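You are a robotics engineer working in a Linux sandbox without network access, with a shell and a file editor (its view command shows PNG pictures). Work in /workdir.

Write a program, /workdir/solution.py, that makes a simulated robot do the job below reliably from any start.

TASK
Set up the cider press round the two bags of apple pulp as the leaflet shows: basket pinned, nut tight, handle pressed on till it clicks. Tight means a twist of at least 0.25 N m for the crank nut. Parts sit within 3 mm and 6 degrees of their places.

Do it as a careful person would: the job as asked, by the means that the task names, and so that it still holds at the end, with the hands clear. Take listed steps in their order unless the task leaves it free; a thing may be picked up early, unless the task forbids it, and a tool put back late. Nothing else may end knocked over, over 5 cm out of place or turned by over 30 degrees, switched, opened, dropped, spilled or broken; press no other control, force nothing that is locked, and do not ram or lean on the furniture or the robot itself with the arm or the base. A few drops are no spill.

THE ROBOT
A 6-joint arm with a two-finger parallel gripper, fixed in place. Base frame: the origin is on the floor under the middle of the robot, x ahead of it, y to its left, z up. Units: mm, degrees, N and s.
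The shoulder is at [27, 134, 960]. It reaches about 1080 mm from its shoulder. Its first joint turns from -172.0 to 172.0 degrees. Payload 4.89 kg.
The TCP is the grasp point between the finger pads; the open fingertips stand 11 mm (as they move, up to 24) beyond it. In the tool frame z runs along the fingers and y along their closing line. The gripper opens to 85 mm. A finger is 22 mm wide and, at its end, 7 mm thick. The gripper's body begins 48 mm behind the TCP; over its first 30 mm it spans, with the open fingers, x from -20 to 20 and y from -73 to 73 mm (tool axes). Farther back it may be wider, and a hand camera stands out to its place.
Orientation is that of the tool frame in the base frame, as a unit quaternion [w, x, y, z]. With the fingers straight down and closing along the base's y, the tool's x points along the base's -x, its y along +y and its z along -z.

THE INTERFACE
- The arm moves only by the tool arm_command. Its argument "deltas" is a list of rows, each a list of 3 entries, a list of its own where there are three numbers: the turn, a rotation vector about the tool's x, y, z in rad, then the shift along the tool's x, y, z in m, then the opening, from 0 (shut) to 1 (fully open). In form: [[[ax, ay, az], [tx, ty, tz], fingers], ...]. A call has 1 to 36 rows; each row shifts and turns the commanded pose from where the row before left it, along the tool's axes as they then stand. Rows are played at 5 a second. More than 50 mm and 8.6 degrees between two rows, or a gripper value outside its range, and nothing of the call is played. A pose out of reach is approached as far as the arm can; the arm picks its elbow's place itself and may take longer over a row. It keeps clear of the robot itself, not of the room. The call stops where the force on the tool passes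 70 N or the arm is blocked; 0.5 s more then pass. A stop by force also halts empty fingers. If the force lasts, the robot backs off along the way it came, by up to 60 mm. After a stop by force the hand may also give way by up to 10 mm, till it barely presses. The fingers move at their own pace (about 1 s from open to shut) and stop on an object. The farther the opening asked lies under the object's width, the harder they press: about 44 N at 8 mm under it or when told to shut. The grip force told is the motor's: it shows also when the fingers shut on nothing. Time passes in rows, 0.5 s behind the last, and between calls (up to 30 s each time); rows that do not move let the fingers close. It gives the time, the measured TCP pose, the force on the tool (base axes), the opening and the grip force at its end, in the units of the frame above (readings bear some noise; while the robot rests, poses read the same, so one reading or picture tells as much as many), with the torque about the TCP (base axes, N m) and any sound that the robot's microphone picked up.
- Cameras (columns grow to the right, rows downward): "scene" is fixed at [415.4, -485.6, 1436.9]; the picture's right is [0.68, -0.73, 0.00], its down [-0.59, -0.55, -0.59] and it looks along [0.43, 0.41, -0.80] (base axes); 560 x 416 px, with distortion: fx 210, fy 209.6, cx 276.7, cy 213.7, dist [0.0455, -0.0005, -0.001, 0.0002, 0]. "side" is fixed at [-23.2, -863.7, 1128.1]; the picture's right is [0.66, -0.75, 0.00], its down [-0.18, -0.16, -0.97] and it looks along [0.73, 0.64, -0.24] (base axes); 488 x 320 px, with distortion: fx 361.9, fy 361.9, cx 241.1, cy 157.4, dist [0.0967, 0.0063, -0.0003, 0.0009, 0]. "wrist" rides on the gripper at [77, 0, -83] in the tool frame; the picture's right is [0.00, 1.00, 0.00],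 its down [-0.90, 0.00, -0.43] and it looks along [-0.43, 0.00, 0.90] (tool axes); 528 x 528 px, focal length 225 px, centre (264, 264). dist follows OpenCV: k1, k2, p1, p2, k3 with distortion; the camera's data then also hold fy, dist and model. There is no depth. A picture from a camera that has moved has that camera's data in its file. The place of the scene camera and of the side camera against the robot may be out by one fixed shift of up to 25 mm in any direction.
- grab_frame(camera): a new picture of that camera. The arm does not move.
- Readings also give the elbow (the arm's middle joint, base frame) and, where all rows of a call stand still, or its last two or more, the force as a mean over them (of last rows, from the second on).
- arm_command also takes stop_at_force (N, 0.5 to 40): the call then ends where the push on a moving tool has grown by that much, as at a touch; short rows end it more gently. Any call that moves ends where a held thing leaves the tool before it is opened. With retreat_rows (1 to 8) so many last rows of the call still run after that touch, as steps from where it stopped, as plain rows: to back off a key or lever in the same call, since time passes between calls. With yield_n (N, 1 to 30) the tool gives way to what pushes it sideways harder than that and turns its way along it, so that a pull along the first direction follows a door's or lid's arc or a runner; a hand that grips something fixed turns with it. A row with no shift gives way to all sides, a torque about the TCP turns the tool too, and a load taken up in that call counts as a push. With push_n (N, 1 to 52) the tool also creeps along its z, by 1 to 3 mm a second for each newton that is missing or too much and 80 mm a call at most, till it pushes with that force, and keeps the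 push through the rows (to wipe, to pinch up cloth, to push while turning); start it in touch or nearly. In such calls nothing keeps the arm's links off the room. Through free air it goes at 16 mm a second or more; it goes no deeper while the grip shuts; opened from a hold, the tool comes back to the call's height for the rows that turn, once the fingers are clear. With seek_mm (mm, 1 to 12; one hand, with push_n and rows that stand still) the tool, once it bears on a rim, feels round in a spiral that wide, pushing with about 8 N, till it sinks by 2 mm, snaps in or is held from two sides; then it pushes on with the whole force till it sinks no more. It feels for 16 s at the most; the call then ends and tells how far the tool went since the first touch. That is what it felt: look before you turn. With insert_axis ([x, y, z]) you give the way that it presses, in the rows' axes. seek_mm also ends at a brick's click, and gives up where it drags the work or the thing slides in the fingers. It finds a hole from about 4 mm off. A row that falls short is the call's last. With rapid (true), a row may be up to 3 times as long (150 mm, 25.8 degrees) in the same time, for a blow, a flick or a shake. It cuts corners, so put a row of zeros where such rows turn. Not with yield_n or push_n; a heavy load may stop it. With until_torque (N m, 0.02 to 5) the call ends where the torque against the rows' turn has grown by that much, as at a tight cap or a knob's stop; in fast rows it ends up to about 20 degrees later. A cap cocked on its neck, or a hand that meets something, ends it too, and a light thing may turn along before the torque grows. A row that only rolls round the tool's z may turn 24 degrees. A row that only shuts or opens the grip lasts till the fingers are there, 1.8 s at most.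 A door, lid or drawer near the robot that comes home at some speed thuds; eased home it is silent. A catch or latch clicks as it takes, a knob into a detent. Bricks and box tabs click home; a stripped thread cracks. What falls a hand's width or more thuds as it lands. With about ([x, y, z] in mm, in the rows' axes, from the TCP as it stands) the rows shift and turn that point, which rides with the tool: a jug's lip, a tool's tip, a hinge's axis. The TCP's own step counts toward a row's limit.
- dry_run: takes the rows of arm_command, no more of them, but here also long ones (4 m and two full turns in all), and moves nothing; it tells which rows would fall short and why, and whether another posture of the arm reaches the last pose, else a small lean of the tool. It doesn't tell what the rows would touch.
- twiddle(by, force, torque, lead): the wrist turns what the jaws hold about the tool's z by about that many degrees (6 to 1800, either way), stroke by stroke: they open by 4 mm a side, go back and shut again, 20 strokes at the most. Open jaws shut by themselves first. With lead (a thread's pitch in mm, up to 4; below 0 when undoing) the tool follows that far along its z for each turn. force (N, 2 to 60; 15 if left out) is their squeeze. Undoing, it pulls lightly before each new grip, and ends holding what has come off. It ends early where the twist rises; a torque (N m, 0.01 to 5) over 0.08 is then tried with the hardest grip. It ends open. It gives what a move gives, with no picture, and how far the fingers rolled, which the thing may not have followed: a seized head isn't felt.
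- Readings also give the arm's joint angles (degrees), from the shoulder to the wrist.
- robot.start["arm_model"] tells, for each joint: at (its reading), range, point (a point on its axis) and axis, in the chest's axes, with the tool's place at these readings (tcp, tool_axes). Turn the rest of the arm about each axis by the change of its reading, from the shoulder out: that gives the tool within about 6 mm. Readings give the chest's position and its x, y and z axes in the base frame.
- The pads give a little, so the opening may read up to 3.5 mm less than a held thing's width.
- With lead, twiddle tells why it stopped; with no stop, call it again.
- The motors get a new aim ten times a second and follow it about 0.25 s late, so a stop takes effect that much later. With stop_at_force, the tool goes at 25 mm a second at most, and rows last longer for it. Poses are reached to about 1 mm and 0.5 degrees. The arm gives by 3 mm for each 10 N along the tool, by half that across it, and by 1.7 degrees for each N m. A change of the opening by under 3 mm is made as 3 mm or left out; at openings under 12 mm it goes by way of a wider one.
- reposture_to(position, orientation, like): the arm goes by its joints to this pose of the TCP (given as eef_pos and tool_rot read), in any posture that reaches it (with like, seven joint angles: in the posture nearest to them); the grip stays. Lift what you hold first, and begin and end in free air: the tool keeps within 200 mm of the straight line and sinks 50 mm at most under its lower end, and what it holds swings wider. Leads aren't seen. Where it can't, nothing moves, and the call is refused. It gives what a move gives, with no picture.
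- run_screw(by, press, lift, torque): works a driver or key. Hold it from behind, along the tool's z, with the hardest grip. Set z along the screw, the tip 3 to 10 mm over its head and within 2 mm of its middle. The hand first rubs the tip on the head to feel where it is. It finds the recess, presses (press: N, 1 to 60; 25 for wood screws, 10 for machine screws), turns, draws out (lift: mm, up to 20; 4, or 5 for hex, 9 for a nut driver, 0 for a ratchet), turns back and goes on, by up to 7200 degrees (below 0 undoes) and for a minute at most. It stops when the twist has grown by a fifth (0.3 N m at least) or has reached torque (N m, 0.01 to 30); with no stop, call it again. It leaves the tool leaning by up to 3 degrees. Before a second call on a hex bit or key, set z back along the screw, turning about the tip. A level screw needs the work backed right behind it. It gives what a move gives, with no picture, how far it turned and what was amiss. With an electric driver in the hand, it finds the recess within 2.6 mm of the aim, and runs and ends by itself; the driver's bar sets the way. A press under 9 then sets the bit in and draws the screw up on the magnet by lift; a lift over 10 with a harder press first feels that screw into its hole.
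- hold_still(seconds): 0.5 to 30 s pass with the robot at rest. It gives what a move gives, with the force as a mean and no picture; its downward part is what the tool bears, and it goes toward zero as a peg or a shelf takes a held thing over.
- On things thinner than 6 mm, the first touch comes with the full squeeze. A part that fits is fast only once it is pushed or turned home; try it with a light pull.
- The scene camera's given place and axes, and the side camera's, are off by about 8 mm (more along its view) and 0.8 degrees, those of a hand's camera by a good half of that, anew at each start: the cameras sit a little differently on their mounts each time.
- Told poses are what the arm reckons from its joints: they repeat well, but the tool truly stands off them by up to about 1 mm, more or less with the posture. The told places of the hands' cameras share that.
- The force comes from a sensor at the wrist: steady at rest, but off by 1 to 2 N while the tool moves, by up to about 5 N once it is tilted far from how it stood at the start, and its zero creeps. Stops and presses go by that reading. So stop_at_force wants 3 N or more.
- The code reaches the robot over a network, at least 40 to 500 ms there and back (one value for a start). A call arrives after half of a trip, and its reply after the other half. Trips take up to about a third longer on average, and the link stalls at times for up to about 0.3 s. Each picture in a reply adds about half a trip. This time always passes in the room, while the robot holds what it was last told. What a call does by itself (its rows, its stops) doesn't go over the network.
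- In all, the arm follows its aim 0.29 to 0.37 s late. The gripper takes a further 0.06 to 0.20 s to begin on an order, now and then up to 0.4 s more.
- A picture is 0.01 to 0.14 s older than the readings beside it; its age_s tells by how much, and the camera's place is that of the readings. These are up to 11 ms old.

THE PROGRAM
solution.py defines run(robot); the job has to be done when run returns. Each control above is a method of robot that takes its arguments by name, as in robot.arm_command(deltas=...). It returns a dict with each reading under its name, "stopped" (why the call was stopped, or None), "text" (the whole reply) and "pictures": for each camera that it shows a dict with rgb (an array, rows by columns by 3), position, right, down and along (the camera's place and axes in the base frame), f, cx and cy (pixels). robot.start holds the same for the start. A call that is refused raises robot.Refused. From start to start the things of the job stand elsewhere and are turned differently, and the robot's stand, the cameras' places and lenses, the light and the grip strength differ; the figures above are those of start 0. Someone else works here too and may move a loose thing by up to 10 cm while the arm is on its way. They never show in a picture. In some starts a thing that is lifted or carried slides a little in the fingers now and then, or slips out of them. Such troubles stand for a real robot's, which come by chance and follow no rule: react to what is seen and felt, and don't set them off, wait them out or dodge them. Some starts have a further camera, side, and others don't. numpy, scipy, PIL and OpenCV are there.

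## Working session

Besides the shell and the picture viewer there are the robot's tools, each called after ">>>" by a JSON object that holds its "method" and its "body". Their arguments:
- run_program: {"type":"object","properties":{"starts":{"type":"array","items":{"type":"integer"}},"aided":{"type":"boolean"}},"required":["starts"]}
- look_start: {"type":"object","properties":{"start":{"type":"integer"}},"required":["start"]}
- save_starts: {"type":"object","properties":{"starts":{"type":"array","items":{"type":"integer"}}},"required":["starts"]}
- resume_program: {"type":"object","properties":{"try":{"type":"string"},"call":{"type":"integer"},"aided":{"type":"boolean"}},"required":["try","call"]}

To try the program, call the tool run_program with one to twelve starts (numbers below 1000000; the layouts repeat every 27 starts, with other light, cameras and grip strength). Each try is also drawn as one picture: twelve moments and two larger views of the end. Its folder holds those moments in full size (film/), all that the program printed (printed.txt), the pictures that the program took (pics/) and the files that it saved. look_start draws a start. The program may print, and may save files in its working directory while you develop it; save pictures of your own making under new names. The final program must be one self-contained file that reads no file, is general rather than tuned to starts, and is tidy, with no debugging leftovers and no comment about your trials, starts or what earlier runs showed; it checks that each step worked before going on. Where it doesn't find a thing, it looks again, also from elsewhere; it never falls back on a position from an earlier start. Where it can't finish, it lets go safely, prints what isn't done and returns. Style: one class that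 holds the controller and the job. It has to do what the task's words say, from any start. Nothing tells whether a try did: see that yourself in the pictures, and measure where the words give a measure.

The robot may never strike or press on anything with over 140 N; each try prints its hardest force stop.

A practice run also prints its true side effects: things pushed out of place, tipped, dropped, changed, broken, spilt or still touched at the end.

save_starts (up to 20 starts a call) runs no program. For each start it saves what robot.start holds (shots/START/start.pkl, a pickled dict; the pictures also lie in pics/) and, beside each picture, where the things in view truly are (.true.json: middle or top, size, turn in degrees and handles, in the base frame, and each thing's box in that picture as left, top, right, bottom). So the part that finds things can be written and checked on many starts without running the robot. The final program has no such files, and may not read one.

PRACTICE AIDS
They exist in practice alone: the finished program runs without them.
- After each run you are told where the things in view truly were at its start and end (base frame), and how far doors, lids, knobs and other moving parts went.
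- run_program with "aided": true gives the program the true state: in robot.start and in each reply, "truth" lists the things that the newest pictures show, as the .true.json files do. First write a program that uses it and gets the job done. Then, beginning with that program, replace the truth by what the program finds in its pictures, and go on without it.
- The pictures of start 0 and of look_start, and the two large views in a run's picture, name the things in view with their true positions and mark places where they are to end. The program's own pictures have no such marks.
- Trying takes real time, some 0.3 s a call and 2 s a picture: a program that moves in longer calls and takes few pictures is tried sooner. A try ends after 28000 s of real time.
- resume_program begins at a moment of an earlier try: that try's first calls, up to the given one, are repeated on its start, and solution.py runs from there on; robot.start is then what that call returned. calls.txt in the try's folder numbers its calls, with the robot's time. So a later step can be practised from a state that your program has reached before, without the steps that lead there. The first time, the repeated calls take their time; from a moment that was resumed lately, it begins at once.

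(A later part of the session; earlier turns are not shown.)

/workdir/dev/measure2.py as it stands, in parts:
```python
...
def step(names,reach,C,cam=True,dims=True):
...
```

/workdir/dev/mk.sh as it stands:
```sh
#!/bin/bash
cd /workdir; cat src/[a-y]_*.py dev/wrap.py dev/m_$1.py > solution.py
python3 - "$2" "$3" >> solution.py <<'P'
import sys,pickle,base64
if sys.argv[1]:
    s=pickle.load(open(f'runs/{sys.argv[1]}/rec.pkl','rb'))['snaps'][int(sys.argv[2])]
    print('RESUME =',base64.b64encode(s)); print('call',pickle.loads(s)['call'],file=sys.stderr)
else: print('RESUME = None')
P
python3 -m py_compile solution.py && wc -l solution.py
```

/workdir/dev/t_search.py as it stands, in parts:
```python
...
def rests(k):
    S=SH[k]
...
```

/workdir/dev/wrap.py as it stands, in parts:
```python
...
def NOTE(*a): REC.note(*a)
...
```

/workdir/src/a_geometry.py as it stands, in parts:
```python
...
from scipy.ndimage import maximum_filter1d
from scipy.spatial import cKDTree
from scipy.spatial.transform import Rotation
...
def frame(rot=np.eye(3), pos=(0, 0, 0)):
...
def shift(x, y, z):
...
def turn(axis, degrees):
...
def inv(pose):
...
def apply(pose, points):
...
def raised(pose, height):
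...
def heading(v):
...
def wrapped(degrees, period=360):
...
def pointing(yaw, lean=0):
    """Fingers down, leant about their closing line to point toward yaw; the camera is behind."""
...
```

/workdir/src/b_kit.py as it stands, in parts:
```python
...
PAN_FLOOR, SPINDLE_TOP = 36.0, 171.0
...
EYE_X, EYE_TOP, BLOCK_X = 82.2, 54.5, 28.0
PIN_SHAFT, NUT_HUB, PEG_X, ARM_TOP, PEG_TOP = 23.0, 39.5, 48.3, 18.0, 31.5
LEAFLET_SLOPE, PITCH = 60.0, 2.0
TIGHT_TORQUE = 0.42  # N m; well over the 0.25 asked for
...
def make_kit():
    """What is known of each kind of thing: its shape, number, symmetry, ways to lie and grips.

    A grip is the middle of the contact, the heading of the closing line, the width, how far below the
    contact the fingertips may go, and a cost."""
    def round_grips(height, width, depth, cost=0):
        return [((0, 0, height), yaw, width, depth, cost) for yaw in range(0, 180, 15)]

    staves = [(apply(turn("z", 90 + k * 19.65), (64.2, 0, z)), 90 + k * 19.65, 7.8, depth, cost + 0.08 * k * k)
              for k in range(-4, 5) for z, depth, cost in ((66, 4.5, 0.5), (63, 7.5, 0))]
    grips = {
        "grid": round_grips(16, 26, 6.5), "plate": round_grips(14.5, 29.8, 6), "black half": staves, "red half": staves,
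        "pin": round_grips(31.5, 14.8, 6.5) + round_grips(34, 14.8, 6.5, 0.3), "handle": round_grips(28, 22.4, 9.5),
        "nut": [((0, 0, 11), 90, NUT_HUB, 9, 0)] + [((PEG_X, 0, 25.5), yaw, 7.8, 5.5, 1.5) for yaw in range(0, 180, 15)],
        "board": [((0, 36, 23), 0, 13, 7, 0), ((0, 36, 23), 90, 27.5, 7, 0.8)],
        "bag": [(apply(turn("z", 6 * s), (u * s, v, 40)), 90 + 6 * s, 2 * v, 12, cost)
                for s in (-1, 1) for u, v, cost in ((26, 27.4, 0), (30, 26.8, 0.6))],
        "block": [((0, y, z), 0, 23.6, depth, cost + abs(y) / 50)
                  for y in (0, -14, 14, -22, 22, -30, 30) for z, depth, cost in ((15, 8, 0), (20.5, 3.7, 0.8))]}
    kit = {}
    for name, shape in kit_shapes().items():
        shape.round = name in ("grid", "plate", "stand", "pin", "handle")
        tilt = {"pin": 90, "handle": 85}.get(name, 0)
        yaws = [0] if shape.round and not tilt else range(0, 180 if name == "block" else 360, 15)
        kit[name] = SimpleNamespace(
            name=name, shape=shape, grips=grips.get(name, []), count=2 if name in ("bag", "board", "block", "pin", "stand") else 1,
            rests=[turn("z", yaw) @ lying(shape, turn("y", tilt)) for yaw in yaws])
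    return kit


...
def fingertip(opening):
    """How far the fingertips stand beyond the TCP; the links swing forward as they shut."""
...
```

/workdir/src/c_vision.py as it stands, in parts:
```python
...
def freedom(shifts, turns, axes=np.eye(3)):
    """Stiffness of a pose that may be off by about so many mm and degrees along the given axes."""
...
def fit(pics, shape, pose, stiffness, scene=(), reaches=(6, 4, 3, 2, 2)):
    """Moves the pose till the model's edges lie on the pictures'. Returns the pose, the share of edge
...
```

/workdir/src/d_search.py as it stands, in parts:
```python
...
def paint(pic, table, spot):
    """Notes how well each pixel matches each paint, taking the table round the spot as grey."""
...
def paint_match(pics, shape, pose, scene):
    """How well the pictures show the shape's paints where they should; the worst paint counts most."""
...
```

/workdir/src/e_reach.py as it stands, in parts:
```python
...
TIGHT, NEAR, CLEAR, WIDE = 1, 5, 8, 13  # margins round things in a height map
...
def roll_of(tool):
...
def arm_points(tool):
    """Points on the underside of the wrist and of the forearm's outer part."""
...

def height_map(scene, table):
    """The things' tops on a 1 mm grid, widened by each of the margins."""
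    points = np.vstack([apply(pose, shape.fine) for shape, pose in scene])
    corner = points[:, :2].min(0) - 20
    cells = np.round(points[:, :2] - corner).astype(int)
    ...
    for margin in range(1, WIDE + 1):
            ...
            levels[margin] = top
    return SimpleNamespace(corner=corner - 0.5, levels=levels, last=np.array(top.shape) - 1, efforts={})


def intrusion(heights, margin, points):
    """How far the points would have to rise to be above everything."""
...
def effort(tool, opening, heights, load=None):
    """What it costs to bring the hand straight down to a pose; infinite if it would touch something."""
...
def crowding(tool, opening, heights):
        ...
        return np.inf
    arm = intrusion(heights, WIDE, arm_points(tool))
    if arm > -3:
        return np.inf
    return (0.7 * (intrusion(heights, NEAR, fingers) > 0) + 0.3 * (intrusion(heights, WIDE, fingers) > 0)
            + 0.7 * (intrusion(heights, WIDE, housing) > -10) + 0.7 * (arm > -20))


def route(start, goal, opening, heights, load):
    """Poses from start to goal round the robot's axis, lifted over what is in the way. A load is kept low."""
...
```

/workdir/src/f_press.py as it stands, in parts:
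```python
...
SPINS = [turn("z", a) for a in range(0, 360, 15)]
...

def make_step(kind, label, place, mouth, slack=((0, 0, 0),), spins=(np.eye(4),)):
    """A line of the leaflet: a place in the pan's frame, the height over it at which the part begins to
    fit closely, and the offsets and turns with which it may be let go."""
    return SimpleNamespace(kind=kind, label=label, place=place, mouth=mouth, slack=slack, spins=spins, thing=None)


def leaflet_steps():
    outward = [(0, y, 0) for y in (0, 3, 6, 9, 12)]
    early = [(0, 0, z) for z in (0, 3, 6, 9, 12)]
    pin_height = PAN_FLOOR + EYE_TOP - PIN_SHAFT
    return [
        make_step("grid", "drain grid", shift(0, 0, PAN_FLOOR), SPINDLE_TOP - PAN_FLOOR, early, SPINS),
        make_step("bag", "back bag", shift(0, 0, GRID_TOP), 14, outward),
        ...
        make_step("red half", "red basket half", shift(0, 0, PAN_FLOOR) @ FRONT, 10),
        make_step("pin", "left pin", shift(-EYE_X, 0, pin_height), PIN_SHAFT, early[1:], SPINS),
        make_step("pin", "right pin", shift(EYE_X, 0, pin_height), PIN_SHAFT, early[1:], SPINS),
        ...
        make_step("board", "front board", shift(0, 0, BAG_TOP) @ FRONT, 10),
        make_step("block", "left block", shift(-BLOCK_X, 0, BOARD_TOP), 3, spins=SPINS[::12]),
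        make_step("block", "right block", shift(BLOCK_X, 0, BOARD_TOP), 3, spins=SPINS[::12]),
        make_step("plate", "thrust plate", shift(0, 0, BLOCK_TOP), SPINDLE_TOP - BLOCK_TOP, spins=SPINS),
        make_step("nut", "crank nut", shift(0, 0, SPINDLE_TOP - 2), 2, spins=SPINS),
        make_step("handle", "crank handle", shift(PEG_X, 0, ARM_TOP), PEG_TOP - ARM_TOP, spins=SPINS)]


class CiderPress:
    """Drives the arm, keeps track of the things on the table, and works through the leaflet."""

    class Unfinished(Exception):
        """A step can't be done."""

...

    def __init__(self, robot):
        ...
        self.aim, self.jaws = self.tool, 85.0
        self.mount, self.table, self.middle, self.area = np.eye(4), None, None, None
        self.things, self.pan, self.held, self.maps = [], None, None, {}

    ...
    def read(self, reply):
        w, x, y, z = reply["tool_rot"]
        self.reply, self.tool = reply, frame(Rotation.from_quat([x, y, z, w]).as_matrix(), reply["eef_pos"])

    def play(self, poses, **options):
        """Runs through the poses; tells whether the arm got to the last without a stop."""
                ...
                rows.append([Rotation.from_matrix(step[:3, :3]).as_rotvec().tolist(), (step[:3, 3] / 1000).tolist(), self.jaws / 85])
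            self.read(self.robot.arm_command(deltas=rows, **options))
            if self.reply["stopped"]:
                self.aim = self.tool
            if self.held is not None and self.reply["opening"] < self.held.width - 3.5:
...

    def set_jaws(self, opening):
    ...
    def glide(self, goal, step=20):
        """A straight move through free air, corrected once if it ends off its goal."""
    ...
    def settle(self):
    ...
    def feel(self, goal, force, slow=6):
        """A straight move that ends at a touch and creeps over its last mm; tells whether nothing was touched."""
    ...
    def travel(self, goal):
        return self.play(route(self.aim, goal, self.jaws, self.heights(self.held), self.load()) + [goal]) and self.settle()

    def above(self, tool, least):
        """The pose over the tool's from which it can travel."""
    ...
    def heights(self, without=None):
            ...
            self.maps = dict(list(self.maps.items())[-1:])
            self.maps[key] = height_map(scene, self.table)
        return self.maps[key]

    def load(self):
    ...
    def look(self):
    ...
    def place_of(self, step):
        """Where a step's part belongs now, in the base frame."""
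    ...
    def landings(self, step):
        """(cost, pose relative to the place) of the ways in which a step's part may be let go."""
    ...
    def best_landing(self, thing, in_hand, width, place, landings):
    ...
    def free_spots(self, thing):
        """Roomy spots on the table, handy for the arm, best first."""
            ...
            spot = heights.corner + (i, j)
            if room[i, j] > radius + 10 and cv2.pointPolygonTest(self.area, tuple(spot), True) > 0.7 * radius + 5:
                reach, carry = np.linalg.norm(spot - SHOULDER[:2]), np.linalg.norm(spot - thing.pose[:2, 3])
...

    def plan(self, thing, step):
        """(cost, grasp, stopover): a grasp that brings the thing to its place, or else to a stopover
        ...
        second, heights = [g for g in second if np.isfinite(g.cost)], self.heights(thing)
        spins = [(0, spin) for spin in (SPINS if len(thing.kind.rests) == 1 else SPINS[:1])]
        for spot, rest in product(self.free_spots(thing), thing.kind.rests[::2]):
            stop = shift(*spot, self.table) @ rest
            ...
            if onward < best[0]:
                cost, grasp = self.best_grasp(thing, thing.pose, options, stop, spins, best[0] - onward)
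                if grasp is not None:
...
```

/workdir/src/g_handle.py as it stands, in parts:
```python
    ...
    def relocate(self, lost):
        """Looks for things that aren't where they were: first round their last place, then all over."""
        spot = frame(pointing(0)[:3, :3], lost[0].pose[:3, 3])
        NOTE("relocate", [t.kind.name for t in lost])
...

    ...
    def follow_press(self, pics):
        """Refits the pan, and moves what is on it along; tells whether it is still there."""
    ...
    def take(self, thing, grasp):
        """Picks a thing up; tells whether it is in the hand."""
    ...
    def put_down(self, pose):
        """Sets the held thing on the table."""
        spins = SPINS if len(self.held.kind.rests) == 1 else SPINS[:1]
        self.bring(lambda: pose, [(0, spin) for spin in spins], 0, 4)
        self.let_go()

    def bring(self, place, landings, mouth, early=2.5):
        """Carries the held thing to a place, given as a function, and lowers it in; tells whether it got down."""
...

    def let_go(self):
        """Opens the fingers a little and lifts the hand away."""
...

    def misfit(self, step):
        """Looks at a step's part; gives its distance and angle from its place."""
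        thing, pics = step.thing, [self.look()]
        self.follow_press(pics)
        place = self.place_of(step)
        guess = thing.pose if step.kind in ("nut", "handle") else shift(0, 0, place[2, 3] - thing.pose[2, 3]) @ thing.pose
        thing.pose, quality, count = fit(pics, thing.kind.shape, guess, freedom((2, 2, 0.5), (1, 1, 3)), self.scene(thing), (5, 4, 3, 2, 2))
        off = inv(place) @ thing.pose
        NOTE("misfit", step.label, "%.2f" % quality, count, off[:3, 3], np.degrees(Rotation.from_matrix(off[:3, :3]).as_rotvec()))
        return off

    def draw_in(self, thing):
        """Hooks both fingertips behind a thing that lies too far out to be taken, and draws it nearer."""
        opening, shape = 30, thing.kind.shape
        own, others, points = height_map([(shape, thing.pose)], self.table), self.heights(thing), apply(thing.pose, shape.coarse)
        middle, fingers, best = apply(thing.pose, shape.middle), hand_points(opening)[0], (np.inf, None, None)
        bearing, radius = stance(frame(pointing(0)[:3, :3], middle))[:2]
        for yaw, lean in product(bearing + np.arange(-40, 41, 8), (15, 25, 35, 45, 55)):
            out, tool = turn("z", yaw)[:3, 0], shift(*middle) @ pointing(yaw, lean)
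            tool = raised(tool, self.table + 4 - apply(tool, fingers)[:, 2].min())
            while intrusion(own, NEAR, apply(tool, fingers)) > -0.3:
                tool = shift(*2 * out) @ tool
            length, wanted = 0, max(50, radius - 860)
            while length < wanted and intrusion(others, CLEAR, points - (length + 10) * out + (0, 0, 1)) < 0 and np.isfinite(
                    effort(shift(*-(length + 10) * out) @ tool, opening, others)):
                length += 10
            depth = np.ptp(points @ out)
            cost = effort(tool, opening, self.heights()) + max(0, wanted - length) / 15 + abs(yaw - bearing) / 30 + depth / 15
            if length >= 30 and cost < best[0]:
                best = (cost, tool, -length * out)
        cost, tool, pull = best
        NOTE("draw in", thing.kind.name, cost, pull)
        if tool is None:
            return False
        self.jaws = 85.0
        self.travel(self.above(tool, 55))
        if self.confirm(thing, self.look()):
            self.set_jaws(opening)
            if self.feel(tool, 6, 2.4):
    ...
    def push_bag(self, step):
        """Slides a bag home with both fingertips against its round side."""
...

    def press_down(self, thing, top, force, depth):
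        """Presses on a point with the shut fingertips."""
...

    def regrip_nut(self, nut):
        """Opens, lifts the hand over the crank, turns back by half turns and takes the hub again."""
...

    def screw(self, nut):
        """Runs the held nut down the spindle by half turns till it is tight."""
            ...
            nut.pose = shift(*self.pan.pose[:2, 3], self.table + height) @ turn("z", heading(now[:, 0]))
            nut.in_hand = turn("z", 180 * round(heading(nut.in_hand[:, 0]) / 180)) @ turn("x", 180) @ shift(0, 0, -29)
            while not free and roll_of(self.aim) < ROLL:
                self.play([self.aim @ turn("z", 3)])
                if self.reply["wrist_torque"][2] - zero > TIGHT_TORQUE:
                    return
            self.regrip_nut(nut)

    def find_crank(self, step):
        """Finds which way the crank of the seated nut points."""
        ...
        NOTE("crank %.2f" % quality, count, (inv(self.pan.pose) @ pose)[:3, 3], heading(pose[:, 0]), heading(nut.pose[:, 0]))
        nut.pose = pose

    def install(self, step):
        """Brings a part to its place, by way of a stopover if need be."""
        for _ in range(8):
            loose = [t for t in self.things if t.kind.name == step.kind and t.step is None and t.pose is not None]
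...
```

```bash
cd /workdir
python3 - <<'E'
def sub(f,a,b):
    s=open(f).read(); assert s.count(a)==1,(f,a,s.count(a)); open(f,'w').write(s.replace(a,b))
f='src/b_kit.py'
sub(f,'[((0, 0, 11), 90, NUT_HUB, 9, 0)] + [((PEG_X, 0, 25.5), yaw, 7.8, 5.5, 1.5) for yaw in range(0, 180, 15)],',
      '[((0, 0, 11), yaw, NUT_HUB, 9, 0) for yaw in (75, 105)]\n        + [((PEG_X, 0, 25.5), yaw, 7.8, 5.5, 1.5) for yaw in range(0, 180, 15)],')
sub(f,'23.0, 39.5, 48.3, 18.0, 31.5','23.0, 38.6, 48.0, 18.0, 31.5')
f='src/e_reach.py'
sub(f,'def height_map(scene, table):\n    """The things\' tops on a 1 mm grid, widened by each of the margins."""','def height_map(scene, table, fence=np.array([[0, 0, -1.0]])):\n    """The things\' tops on a 1 mm grid, widened by each of the margins, and the lines that bound the known ground."""')
sub(f,'last=np.array(top.shape) - 1, efforts={})','last=np.array(top.shape) - 1, fence=fence, efforts={})')
sub(f,'''    arm = intrusion(heights, WIDE, arm_points(tool))
    if arm > -3:
        return np.inf
''','''    links = arm_points(tool)
    arm, astray = intrusion(heights, WIDE, links), np.max(links[:150, :2] @ heights.fence[:, :2].T + heights.fence[:, 2])
    if arm > -3:
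        return np.inf
''')
sub(f,'+ 0.7 * (arm > -20))','+ 0.7 * (arm > -20) + max(0, astray - 100) / 60)')
sub('src/a_geometry.py','from scipy.spatial import cKDTree','from scipy.spatial import ConvexHull, cKDTree')
f='src/f_press.py'
sub(f,'self.maps[key] = height_map(scene, self.table)','''ground = np.vstack([apply(pose, shape.vertices)[:, :2] for shape, pose in scene] + [self.area[:, 0], [(0, 400), (0, -400)]])
            self.maps[key] = height_map(scene, self.table, ConvexHull(ground).equations)''')
sub(f,'self.mount, self.table, self.middle, self.area = np.eye(4), None, None, None','self.mount, self.table, self.middle, self.area = np.eye(4), None, None, np.zeros((0, 1, 2))\n        self.heard = []')
sub(f,'> 0.7 * radius + 5:','> radius + 12:')
sub(f,'''        self.reply, self.tool = reply, frame(Rotation.from_quat([x, y, z, w]).as_matrix(), reply["eef_pos"])
''','''        self.reply, self.tool = reply, frame(Rotation.from_quat([x, y, z, w]).as_matrix(), reply["eef_pos"])
''')
sub(f,'''            self.read(self.robot.arm_command(deltas=rows, **options))
''','''            self.read(self.robot.arm_command(deltas=rows, **options))
            self.heard.append(str(self.reply.get("heard")))
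''')
sub(f,'''        return self.play(route(self.aim, goal, self.jaws, self.heights(self.held), self.load()) + [goal]) and self.settle()
''','''        """Goes to the goal over whatever stands between; after a stop, once more from higher up."""
        for _ in range(2):
            if self.play(route(self.aim, goal, self.jaws, self.heights(self.held), self.load()) + [goal]) and self.settle():
                return
            NOTE("TRAVEL STOPPED")
            self.glide(self.above(self.aim, 80))
        raise self.Unfinished("the arm's way is blocked")
''')
sub(f,'''def make_step(kind, label, place, mouth, slack=((0, 0, 0),), spins=(np.eye(4),)):
    """A line of the leaflet: a place in the pan's frame, the height over it at which the part begins to
    fit closely, and the offsets and turns with which it may be let go."""
    return SimpleNamespace(kind=kind, label=label, place=place, mouth=mouth, slack=slack, spins=spins, thing=None)
''','''def make_step(kind, label, place, mouth, slack=((0, 0, 0),), spins=(np.eye(4),), early=2.5):
    """A line of the leaflet: a place in the pan's frame, the height over it at which the part begins to
    fit closely, the offsets and turns with which it may be let go, and how early it may come to rest."""
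    return SimpleNamespace(kind=kind, label=label, place=place, mouth=mouth, slack=slack, spins=spins, early=early, thing=None)
''')
sub(f,'''    early = [(0, 0, z) for z in (0, 3, 6, 9, 12)]''','''    upward = [(0, 0, z) for z in (0, 3, 6, 9, 12)]''')
s=open(f).read().replace('PAN_FLOOR, early, SPINS','PAN_FLOOR, upward, SPINS').replace('early[1:]','upward[1:]')
s=s.replace('shift(0, 0, SPINDLE_TOP - 2), 2, spins=SPINS)','shift(0, 0, SPINDLE_TOP - 3), 3, spins=SPINS, early=4)').replace('PEG_TOP - ARM_TOP, spins=SPINS)','PEG_TOP - ARM_TOP, spins=SPINS, early=6)')
s=s.replace('BOARD_TOP), 3, spins=SPINS[::12])','BOARD_TOP), 3, spins=SPINS[::12], early=4)')
open(f,'w').write(s)

f='src/g_handle.py'
s=open(f).read()
a=s.index('    def misfit(self'); b=s.index('    def draw_in(self')
s=s[:a]+'''    def misfit(self, step):
        """Looks at a step's part; gives its pose relative to its place, or None if it isn't there."""
        thing, pic = step.thing, self.look()
        self.follow_press([pic])
        paint(pic, self.table, self.middle)
        place, shape, scene = self.place_of(step), thing.kind.shape, self.scene(thing)
        guess = shift(*thing.pose[:2, 3], place[2, 3]) @ turn("z", heading(thing.pose[:, 0]))
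        stiffness = freedom((0.7, 0.7, 4) if step.kind in ("pin", "handle") else (2, 2, 0.5), (1, 1, 3))
        fits = [fit([pic], shape, guess, stiffness, scene, reaches) for reaches in ((5, 4, 3, 2, 2), (14, 10, 7, 5, 3, 2, 2))]
        pose, quality, count = max(fits, key=lambda f: f[1])
        merit, off = quality * paint_match([pic], shape, pose, scene), inv(place) @ pose
        NOTE("misfit", step.label, "%.2f %.2f" % (quality, merit), count, off[:3, 3], np.degrees(Rotation.from_matrix(off[:3, :3]).as_rotvec()))
        thing.pose = pose
        return off if merit > 0.1 or count < 20 else None

    def is_home(self, step):
        """Checks a part that has been let go, and nudges it if that helps."""
        off = self.misfit(step)
        for _ in range(3):
            if step.kind == "bag" and off is not None and off[1, 3] > 1.5:
                self.push_bag(step)
                off = self.misfit(step)
        if off is None:
            self.relocate([step.thing])
            return False
        if step.kind == "pin":
            return off[2, 3] < 2 or self.press_down(step, (5, 15, 30)) < 2
        if step.kind == "handle":
            self.press_down(step, (20, 40, 52))
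            return self.clicked()
        spin = 0 if step.thing.kind.shape.round else abs(wrapped(heading(off[:, 0]), 360 / len(step.spins)))
        centre = apply(off, step.thing.kind.shape.middle) - step.thing.kind.shape.middle
        return np.linalg.norm(centre) < 2.3 and spin < 4.5 and off[2, 2] > 0.997

    def clicked(self):
        return any("snap" in sound or "click" in sound for sound in self.heard)

'''+s[b:]
a=s.index('    def press_down(self'); b=s.index('    def regrip_nut(self')
s=s[:a]+'''    def press_down(self, step, forces):
        """Presses on a part's top with the shut fingertips, harder each time, till it is down or has clicked.
        Tells how far it then stands over its place."""
        thing, place = step.thing, self.place_of(step)
        top, heights = shift(*thing.pose[:2, 3], place[2, 3] + thing.kind.shape.vertices[:, 2].max()), self.heights(thing)
        tools = [top @ pointing(yaw) @ shift(0, 0, -fingertip(0)) for yaw in range(0, 360, 15)]
        tool = min(tools, key=lambda t: effort(raised(t, 1.5), 0, heights) + abs(roll_of(t) - roll_of(self.aim)) / 400)
        self.jaws = 0.0
        self.travel(self.above(tool, 25))
        self.feel(raised(tool, -4), 4, 8)
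        for force in forces:
            if self.clicked() if step.kind == "handle" else self.tool[2, 3] < tool[2, 3] + 1.5:
                break
            if force > 40:
                self.play([self.aim] * 10, push_n=force)
            else:
                self.feel(raised(tool, -0.7 * force), force, 40)
        proud = self.tool[2, 3] - tool[2, 3]
        NOTE("pressed", self.tool[:3, 3] - tool[:3, 3])
        self.aim = self.tool
        self.glide(self.above(tool, 45))
        self.set_jaws(85)
        thing.pose = shift(*thing.pose[:2, 3], place[2, 3]) @ turn("z", heading(thing.pose[:, 0]))
        return proud

'''+s[b:]
s=s.replace('''            nut.in_hand = turn("z", 180 * round(heading(nut.in_hand[:, 0]) / 180)) @ turn("x", 180) @ shift(0, 0, -29)
''','''            nut.in_hand = turn("z", heading(nut.in_hand[:, 0])) @ turn("x", 180) @ shift(0, 0, -fingertip(NUT_HUB) - 2)
''')
s=s.replace('''                if self.reply["wrist_torque"][2] - zero > TIGHT_TORQUE:
                    return
            self.regrip_nut(nut)
''','''                if self.reply["wrist_torque"][2] - zero > TIGHT_TORQUE:
                    return
            self.regrip_nut(nut)
        raise self.Unfinished("the crank nut doesn't get tight")
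''')
s=s.replace('''        nut.pose = pose

''','''        nut.pose = pose
        if quality < 0.35:
            raise self.Unfinished("the crank nut isn't down on the thrust plate")

''')
a=s.index('    def install(self')
s=s[:a]+'''    def set_aside(self):
        """Puts the held thing on a free spot of the table."""
        thing = self.held
        stops = [shift(*spot, self.table) @ rest for spot in self.free_spots(thing) for rest in thing.kind.rests[::2]]
        self.put_down(min(stops, key=lambda stop: self.best_landing(thing, thing.in_hand, thing.width, stop, turns_of(thing.kind))[0]))

    def attempt(self, step, thing, grasp, stop):
        """One go at a step; tells whether its part is then in place."""
        if not self.take(thing, grasp):
            return False
        if stop is not None:
            self.put_down(stop)
            return False
        self.heard = []
        if not self.bring(lambda: self.place_of(step), self.landings(step), step.mouth, step.early):
            self.glide(self.above(self.aim, 15), 8)
            self.set_aside()
            return False
        step.thing, thing.step = thing, step
        if step.kind == "nut":
            self.screw(thing)
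        self.let_go()
        if step.kind == "nut":
            self.find_crank(step)
        elif not self.is_home(step):
            thing.step = None
        return thing.step is step

    def install(self, step):
        """Brings a part to its place, by way of a stopover if need be."""
        for _ in range(10):
            loose = [t for t in self.things if t.kind.name == step.kind and t.step is None]
            if any(t is step.thing for t in loose):
                loose = [step.thing]
            if all(t.pose is None for t in loose):
                self.relocate(loose)
            plans = [(*self.plan(t, step), t) for t in loose if t.pose is not None]
            if not plans:
                raise self.Unfinished(f"the {step.label} isn't to be found")
            cost, grasp, stop, thing = min(plans, key=lambda plan: plan[0])
            if grasp is None:
                if not self.draw_in(thing):
                    raise self.Unfinished(f"the {step.label} can't be reached")
                continue
            NOTE("=====", step.label, "cost %.1f" % cost, "lean %.0f" % np.degrees(np.arccos(min(1, -(thing.pose @ grasp.tool)[2, 2]))), grasp.tool[:3, 3], stop is not None and stop[:3, 3])
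            try:
                if self.attempt(step, thing, grasp, stop):
                    return
            except self.Slipped:
                NOTE("SLIPPED", thing.kind.name, (self.tool @ thing.in_hand)[:3, 3])
                self.held, thing.pose = None, self.tool @ thing.in_hand
                self.relocate([thing])
        raise self.Unfinished(f"the {step.label} keeps getting away")
'''
s=s.replace('''        spins = SPINS if len(self.held.kind.rests) == 1 else SPINS[:1]
        self.bring(lambda: pose, [(0, spin) for spin in spins], 0, 4)
''','''        self.bring(lambda: pose, turns_of(self.held.kind), 0, 4)
''')
s=s.replace("spot = frame(pointing(0)[:3, :3], lost[0].pose[:3, 3])","spot = frame(pointing(0)[:3, :3], self.middle if lost[0].pose is None else lost[0].pose[:3, 3])")
s=s.replace("def bring(self, place, landings, mouth, early=2.5)","def bring(self, place, landings, mouth, early)")
open(f,'w').write(s)
f='src/f_press.py'
sub(f,'''        spins = [(0, spin) for spin in (SPINS if len(thing.kind.rests) == 1 else SPINS[:1])]
''','')
sub(f,'options, stop, spins, best[0] - onward)','options, stop, turns_of(thing.kind), best[0] - onward)')
sub(f,'''class CiderPress:''','''def turns_of(kind):
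    """The landings on a spot of the table: a disc may be put there any way round."""
    return [(0, spin) for spin in (SPINS if len(kind.rests) == 1 else SPINS[:1])]


class CiderPress:''')
E
cat > dev/rep.py <<'E'
# usage: rep.py PREFIX   one-line report per run: final errors by truth + events
import sys,glob,pickle,re,numpy as np
def wrap(a,p=360): return (a+p/2)%p-p/2
PL={'drain grid':[(0,0,47,None)],'apple pulp bag':[(0,29.7,69.7,0),(0,-29.7,69.7,180)],'black basket half':[(0,30.8,71,0)],'red basket half':[(0,-30.8,71,180)],
 'basket pin':[(82.2,0,87.5,None),(-82.2,0,87.5,None)],'pressing board':[(0,30,111,0),(0,-30,111,180)],'press block':[(28,0,122,'s'),(-28,0,122,'s')],'thrust plate':[(0,0,144,None)]}
for d in sorted(glob.glob(f'/workdir/runs/{sys.argv[1]}*')):
    try: r=pickle.load(open(d+'/rec.pkl','rb'))
    except Exception as e: print(d,e); continue
    log=open(d+'/log.txt').read(); last={}
    for n,k,o in r['log']:
        T=o.get('truth') or []
        pan=[t for t in T if t['name']=='press pan']
        if not pan: continue
        a=np.radians(pan[0]['yaw']); R=np.array([[np.cos(a),-np.sin(a)],[np.sin(a),np.cos(a)]]); c=np.array(pan[0]['centre'][:2])-R@(0,-13.1)
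        for t in T:
            if t['name'] in PL:
                p=np.r_[R.T@(np.array(t['centre'][:2])-c),t['centre'][2]-735]
                j=int(np.argmin([np.linalg.norm(p-q[:3]) for q in PL[t['name']]])); q=PL[t['name']][j]
                if np.linalg.norm(p-q[:3])<25: last[t['name'],j]=(p-q[:3],0 if q[3] is None else wrap(t['yaw']-pan[0]['yaw'],180) if q[3]=='s' else wrap(t['yaw']-pan[0]['yaw']-q[3]),t['tilt'])
            if t['name'] in('crank nut','crank handle'): last[t['name']]=t['centre'][2]-735
    bad=[f"{k[0].split()[-1]}{k[1]}{np.round(v[0],1)}{v[1]:.0f}/{v[2]}" for k,v in last.items() if isinstance(k,tuple) and (np.linalg.norm(v[0])>float(sys.argv[2] if len(sys.argv)>2 else 2.1) or abs(v[1])>3 or v[2]>3)]
    ev=[m for m in re.findall(r"^ *(\d+) +[\d.]+ (SLIPPED \w+|relocate .*|put back|not found|draw in \w+|TRAVEL STOPPED|no landing|pressed)",log,re.M) if m[1]!='pressed']
    sl=[(m[0],) for m in re.findall(r"^ *(\d+) +[\d.]+ in hand \S+ \S+ \S+ \d+ \[(.*?)\] \[(.*?)\]",log,re.M) if np.linalg.norm(np.array(m[1].split(),float))>2 or np.linalg.norm(np.array(m[2].split(),float))>4]
    pr=open(d+'/printed.txt').read().strip().split('\n')
    print(d.split('/')[-1],f"n={sum(isinstance(k,tuple) for k in last)} nut {last.get('crank nut')} hdl {last.get('crank handle')} snap={log.count('heard: snap')} takes={log.count('=====')} retry={log.count('lowered')-log.count('landing [')}",'|',' '.join(bad),'|',' '.join(a+':'+b for a,b in ev),'| slides',' '.join(s[0] for s in sl),'|',pr[-2][-70:] if len(pr)>1 else pr)
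E
dev/mk.sh job; (python3 dev/t_plan.py 0 1 3 5 7 10 12 > tmp/a.txt & python3 dev/t_plan.py 13 14 15 17 18 19 22 > tmp/b.txt; wait; cat tmp/a.txt tmp/b.txt | tr ' ' '\n' | grep -E "^[0-9]+:|FAIL|^S|nut|block|missing" | tr '\n' ' ' | sed -E 's/ ([0-9]+:) /\n\1 /g')
```

```text
1544 solution.py
0: block:1.8(0,0) block:3.2(35,35) nut:0.4(0,0) S(35)
1: block:1.7(10,10) block:1.8(0,0) nut:FAIL
3: block:1.9(0,0) block:FAIL nut:0.4(0,0)
5: block:1.7(0,0) block:1.7(0,0) S(30) nut:0.4(0,0)
7: pin:FAIL block:1.9(0,0) block:4.9(25,25) S(20) nut:0.4(0,0)
10: block:1.7(0,0) block:FAIL nut:1.2(0,0)
12: block:1.7(0,0) block:1.7(0,0) S(15) nut:0.4(0,0)
13: S(25) block:1.8(0,0) block:FAIL nut:2.0(0,0)
14: block:1.7(0,0) block:3.9(40,40) S(20) nut:0.4(0,0)
15: block:1.8(0,0) block:2.0(15,15) S(25) nut:0.4(0,0)
17: block:1.7(0,0) block:1.7(0,0) S(35) nut:0.4(0,0)
18: block:1.8(0,0) block:1.7(-10,-10) nut:FAIL
19: bag:FAIL block:1.7(0,0) block:5.6(45,45) S(35) nut:1.6(0,0)
22: block:1.7(-10,-10) block:1.8(0,0) S(20) nut:0.4(0,0) S(0) 
```

```bash
cd /workdir && python3 dev/t_why.py 1:12 18:12 7:6 19:1 | grep -v "^ \[" | grep -vE "^ +-?[0-9]*5 " | cut -c1-150; grep "^7:\|^19:" tmp/a.txt tmp/b.txt | cut -c1-260
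```

```text
crank nut at [925.31 453.42 735.  ] rel pan [234.98 204.67   0.  ] r 977 1280
   -60 {'stretch-': 34, 'fingers-': 18, 'roll-': 4}
   -50 {'stretch-': 34, 'fingers-': 18, 'roll-': 4}
   -40 {'stretch-': 34, 'fingers-': 20, 'roll-': 2}
   -30 {'stretch-': 34, 'fingers-': 20, 'roll-': 2}
   -20 {'stretch-': 38, 'fingers-': 16, 'roll-': 2}
   -10 {'stretch-': 46, 'fingers-': 8, 'roll-': 2}
   0 {'stretch+': 8, 'stretch-': 46, 'roll-': 2}
   10 {'stretch-': 44, 'fingers-': 10, 'roll-': 2}
   20 {'stretch-': 34, 'fingers-': 18, 'roll-': 4}
   30 {'stretch-': 30, 'fingers-': 22, 'roll-': 4}
   40 {'stretch-': 30, 'fingers-': 22, 'roll-': 4}
   50 {'stretch-': 24, 'fingers-': 20, 'roll-': 4}
spots [[692. 251.]
crank nut at [932.76 468.72 735.  ] rel pan [258.54 228.79   0.  ] r 991 1280
   -60 {'stretch-': 38, 'fingers-': 14, 'roll-': 4}
   -50 {'stretch-': 36, 'fingers-': 16, 'roll-': 4}
   -40 {'stretch-': 36, 'fingers-': 16, 'roll-': 4}
   -30 {'stretch-': 40, 'fingers-': 14, 'roll-': 2}
   -20 {'stretch-': 42, 'fingers-': 12, 'roll-': 2}
   -10 {'stretch-': 54, 'roll-': 2}
   0 {'stretch+': 8, 'stretch-': 46, 'roll-': 2}
   10 {'stretch-': 52, 'roll-': 4}
   20 {'stretch-': 38, 'fingers-': 14, 'roll-': 4}
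   30 {'stretch-': 36, 'fingers-': 16, 'roll-': 4}
   40 {'stretch-': 32, 'fingers-': 20, 'roll-': 4}
   50 {'stretch-': 26, 'fingers-': 18, 'roll-': 4}
spots [[369. 540.]
right pin at [318.7  526.92 742.4 ] rel pan [-310.93  253.1     7.4 ] r 587 176
   -60 {'ok-': 8}
   -50 {'ok-': 8}
   -40 {'ok-': 8}
   -30 {'ok-': 8}
   -20 {'ok-': 8}
   -10 {'ok-': 8}
   0 {'ok-': 8}
   10 {'ok-': 8}
   20 {'ok-': 8}
   30 {'ok-': 8}
   40 {'ok-': 6, 'roll-': 2}
spots [[363. 539.]
back bag at [987.15 220.04 735.  ] rel pan [-430.59   37.14    0.  ] r 953 382
   -60 {'housing-': 4, 'stretch-': 10}
   -50 {'ok-': 2, 'stretch-': 12, 'housing-': 2}
   -40 {'ok-': 4, 'stretch-': 12}
   -30 {'ok-': 4, 'stretch-': 12}
   -20 {'ok-': 4, 'stretch-': 12}
   -10 {'ok-': 4, 'stretch-': 12}
   0 {'stretch-': 16}
   10 {'stretch-': 12, 'ok-': 4}
   20 {'stretch-': 12, 'ok-': 4}
   30 {'stretch-': 12, 'housing-': 4}
   40 {'stretch-': 12, 'housing-': 4}
   50 {'stretch-': 12, 'housing-': 4}
spots [[ 915.  210.]
tmp/a.txt:7: grid:2.6(45,45) bag:0.6(15,15) bag:2.4(15,15,+9) black:0.9(5,5) red h:0.9(0,0) pin:3.2(-60,30,+3) pin:FAIL board:0.2(5,5) board:0.2(-5,-5) block:1.9(0,0) block:4.9(25,25) plate:0.3(5,5) S(20) nut:0.4(0,0) handl:2.3(35,-50) 33s
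tmp/b.txt:19: grid:3.7(40,40) bag:FAIL bag:2.7(15,15,+9) black:1.7(20,20) red h:1.1(0,0) pin:3.5(-50,40,+3) pin:3.9(40,-50,+3) board:1.4(15,15) board:0.2(10,10) block:1.7(0,0) block:5.6(45,45) plate:0.4(5,5) S(35) nut:1.6(0,0) handl:2.2(-35,50) 40s
```

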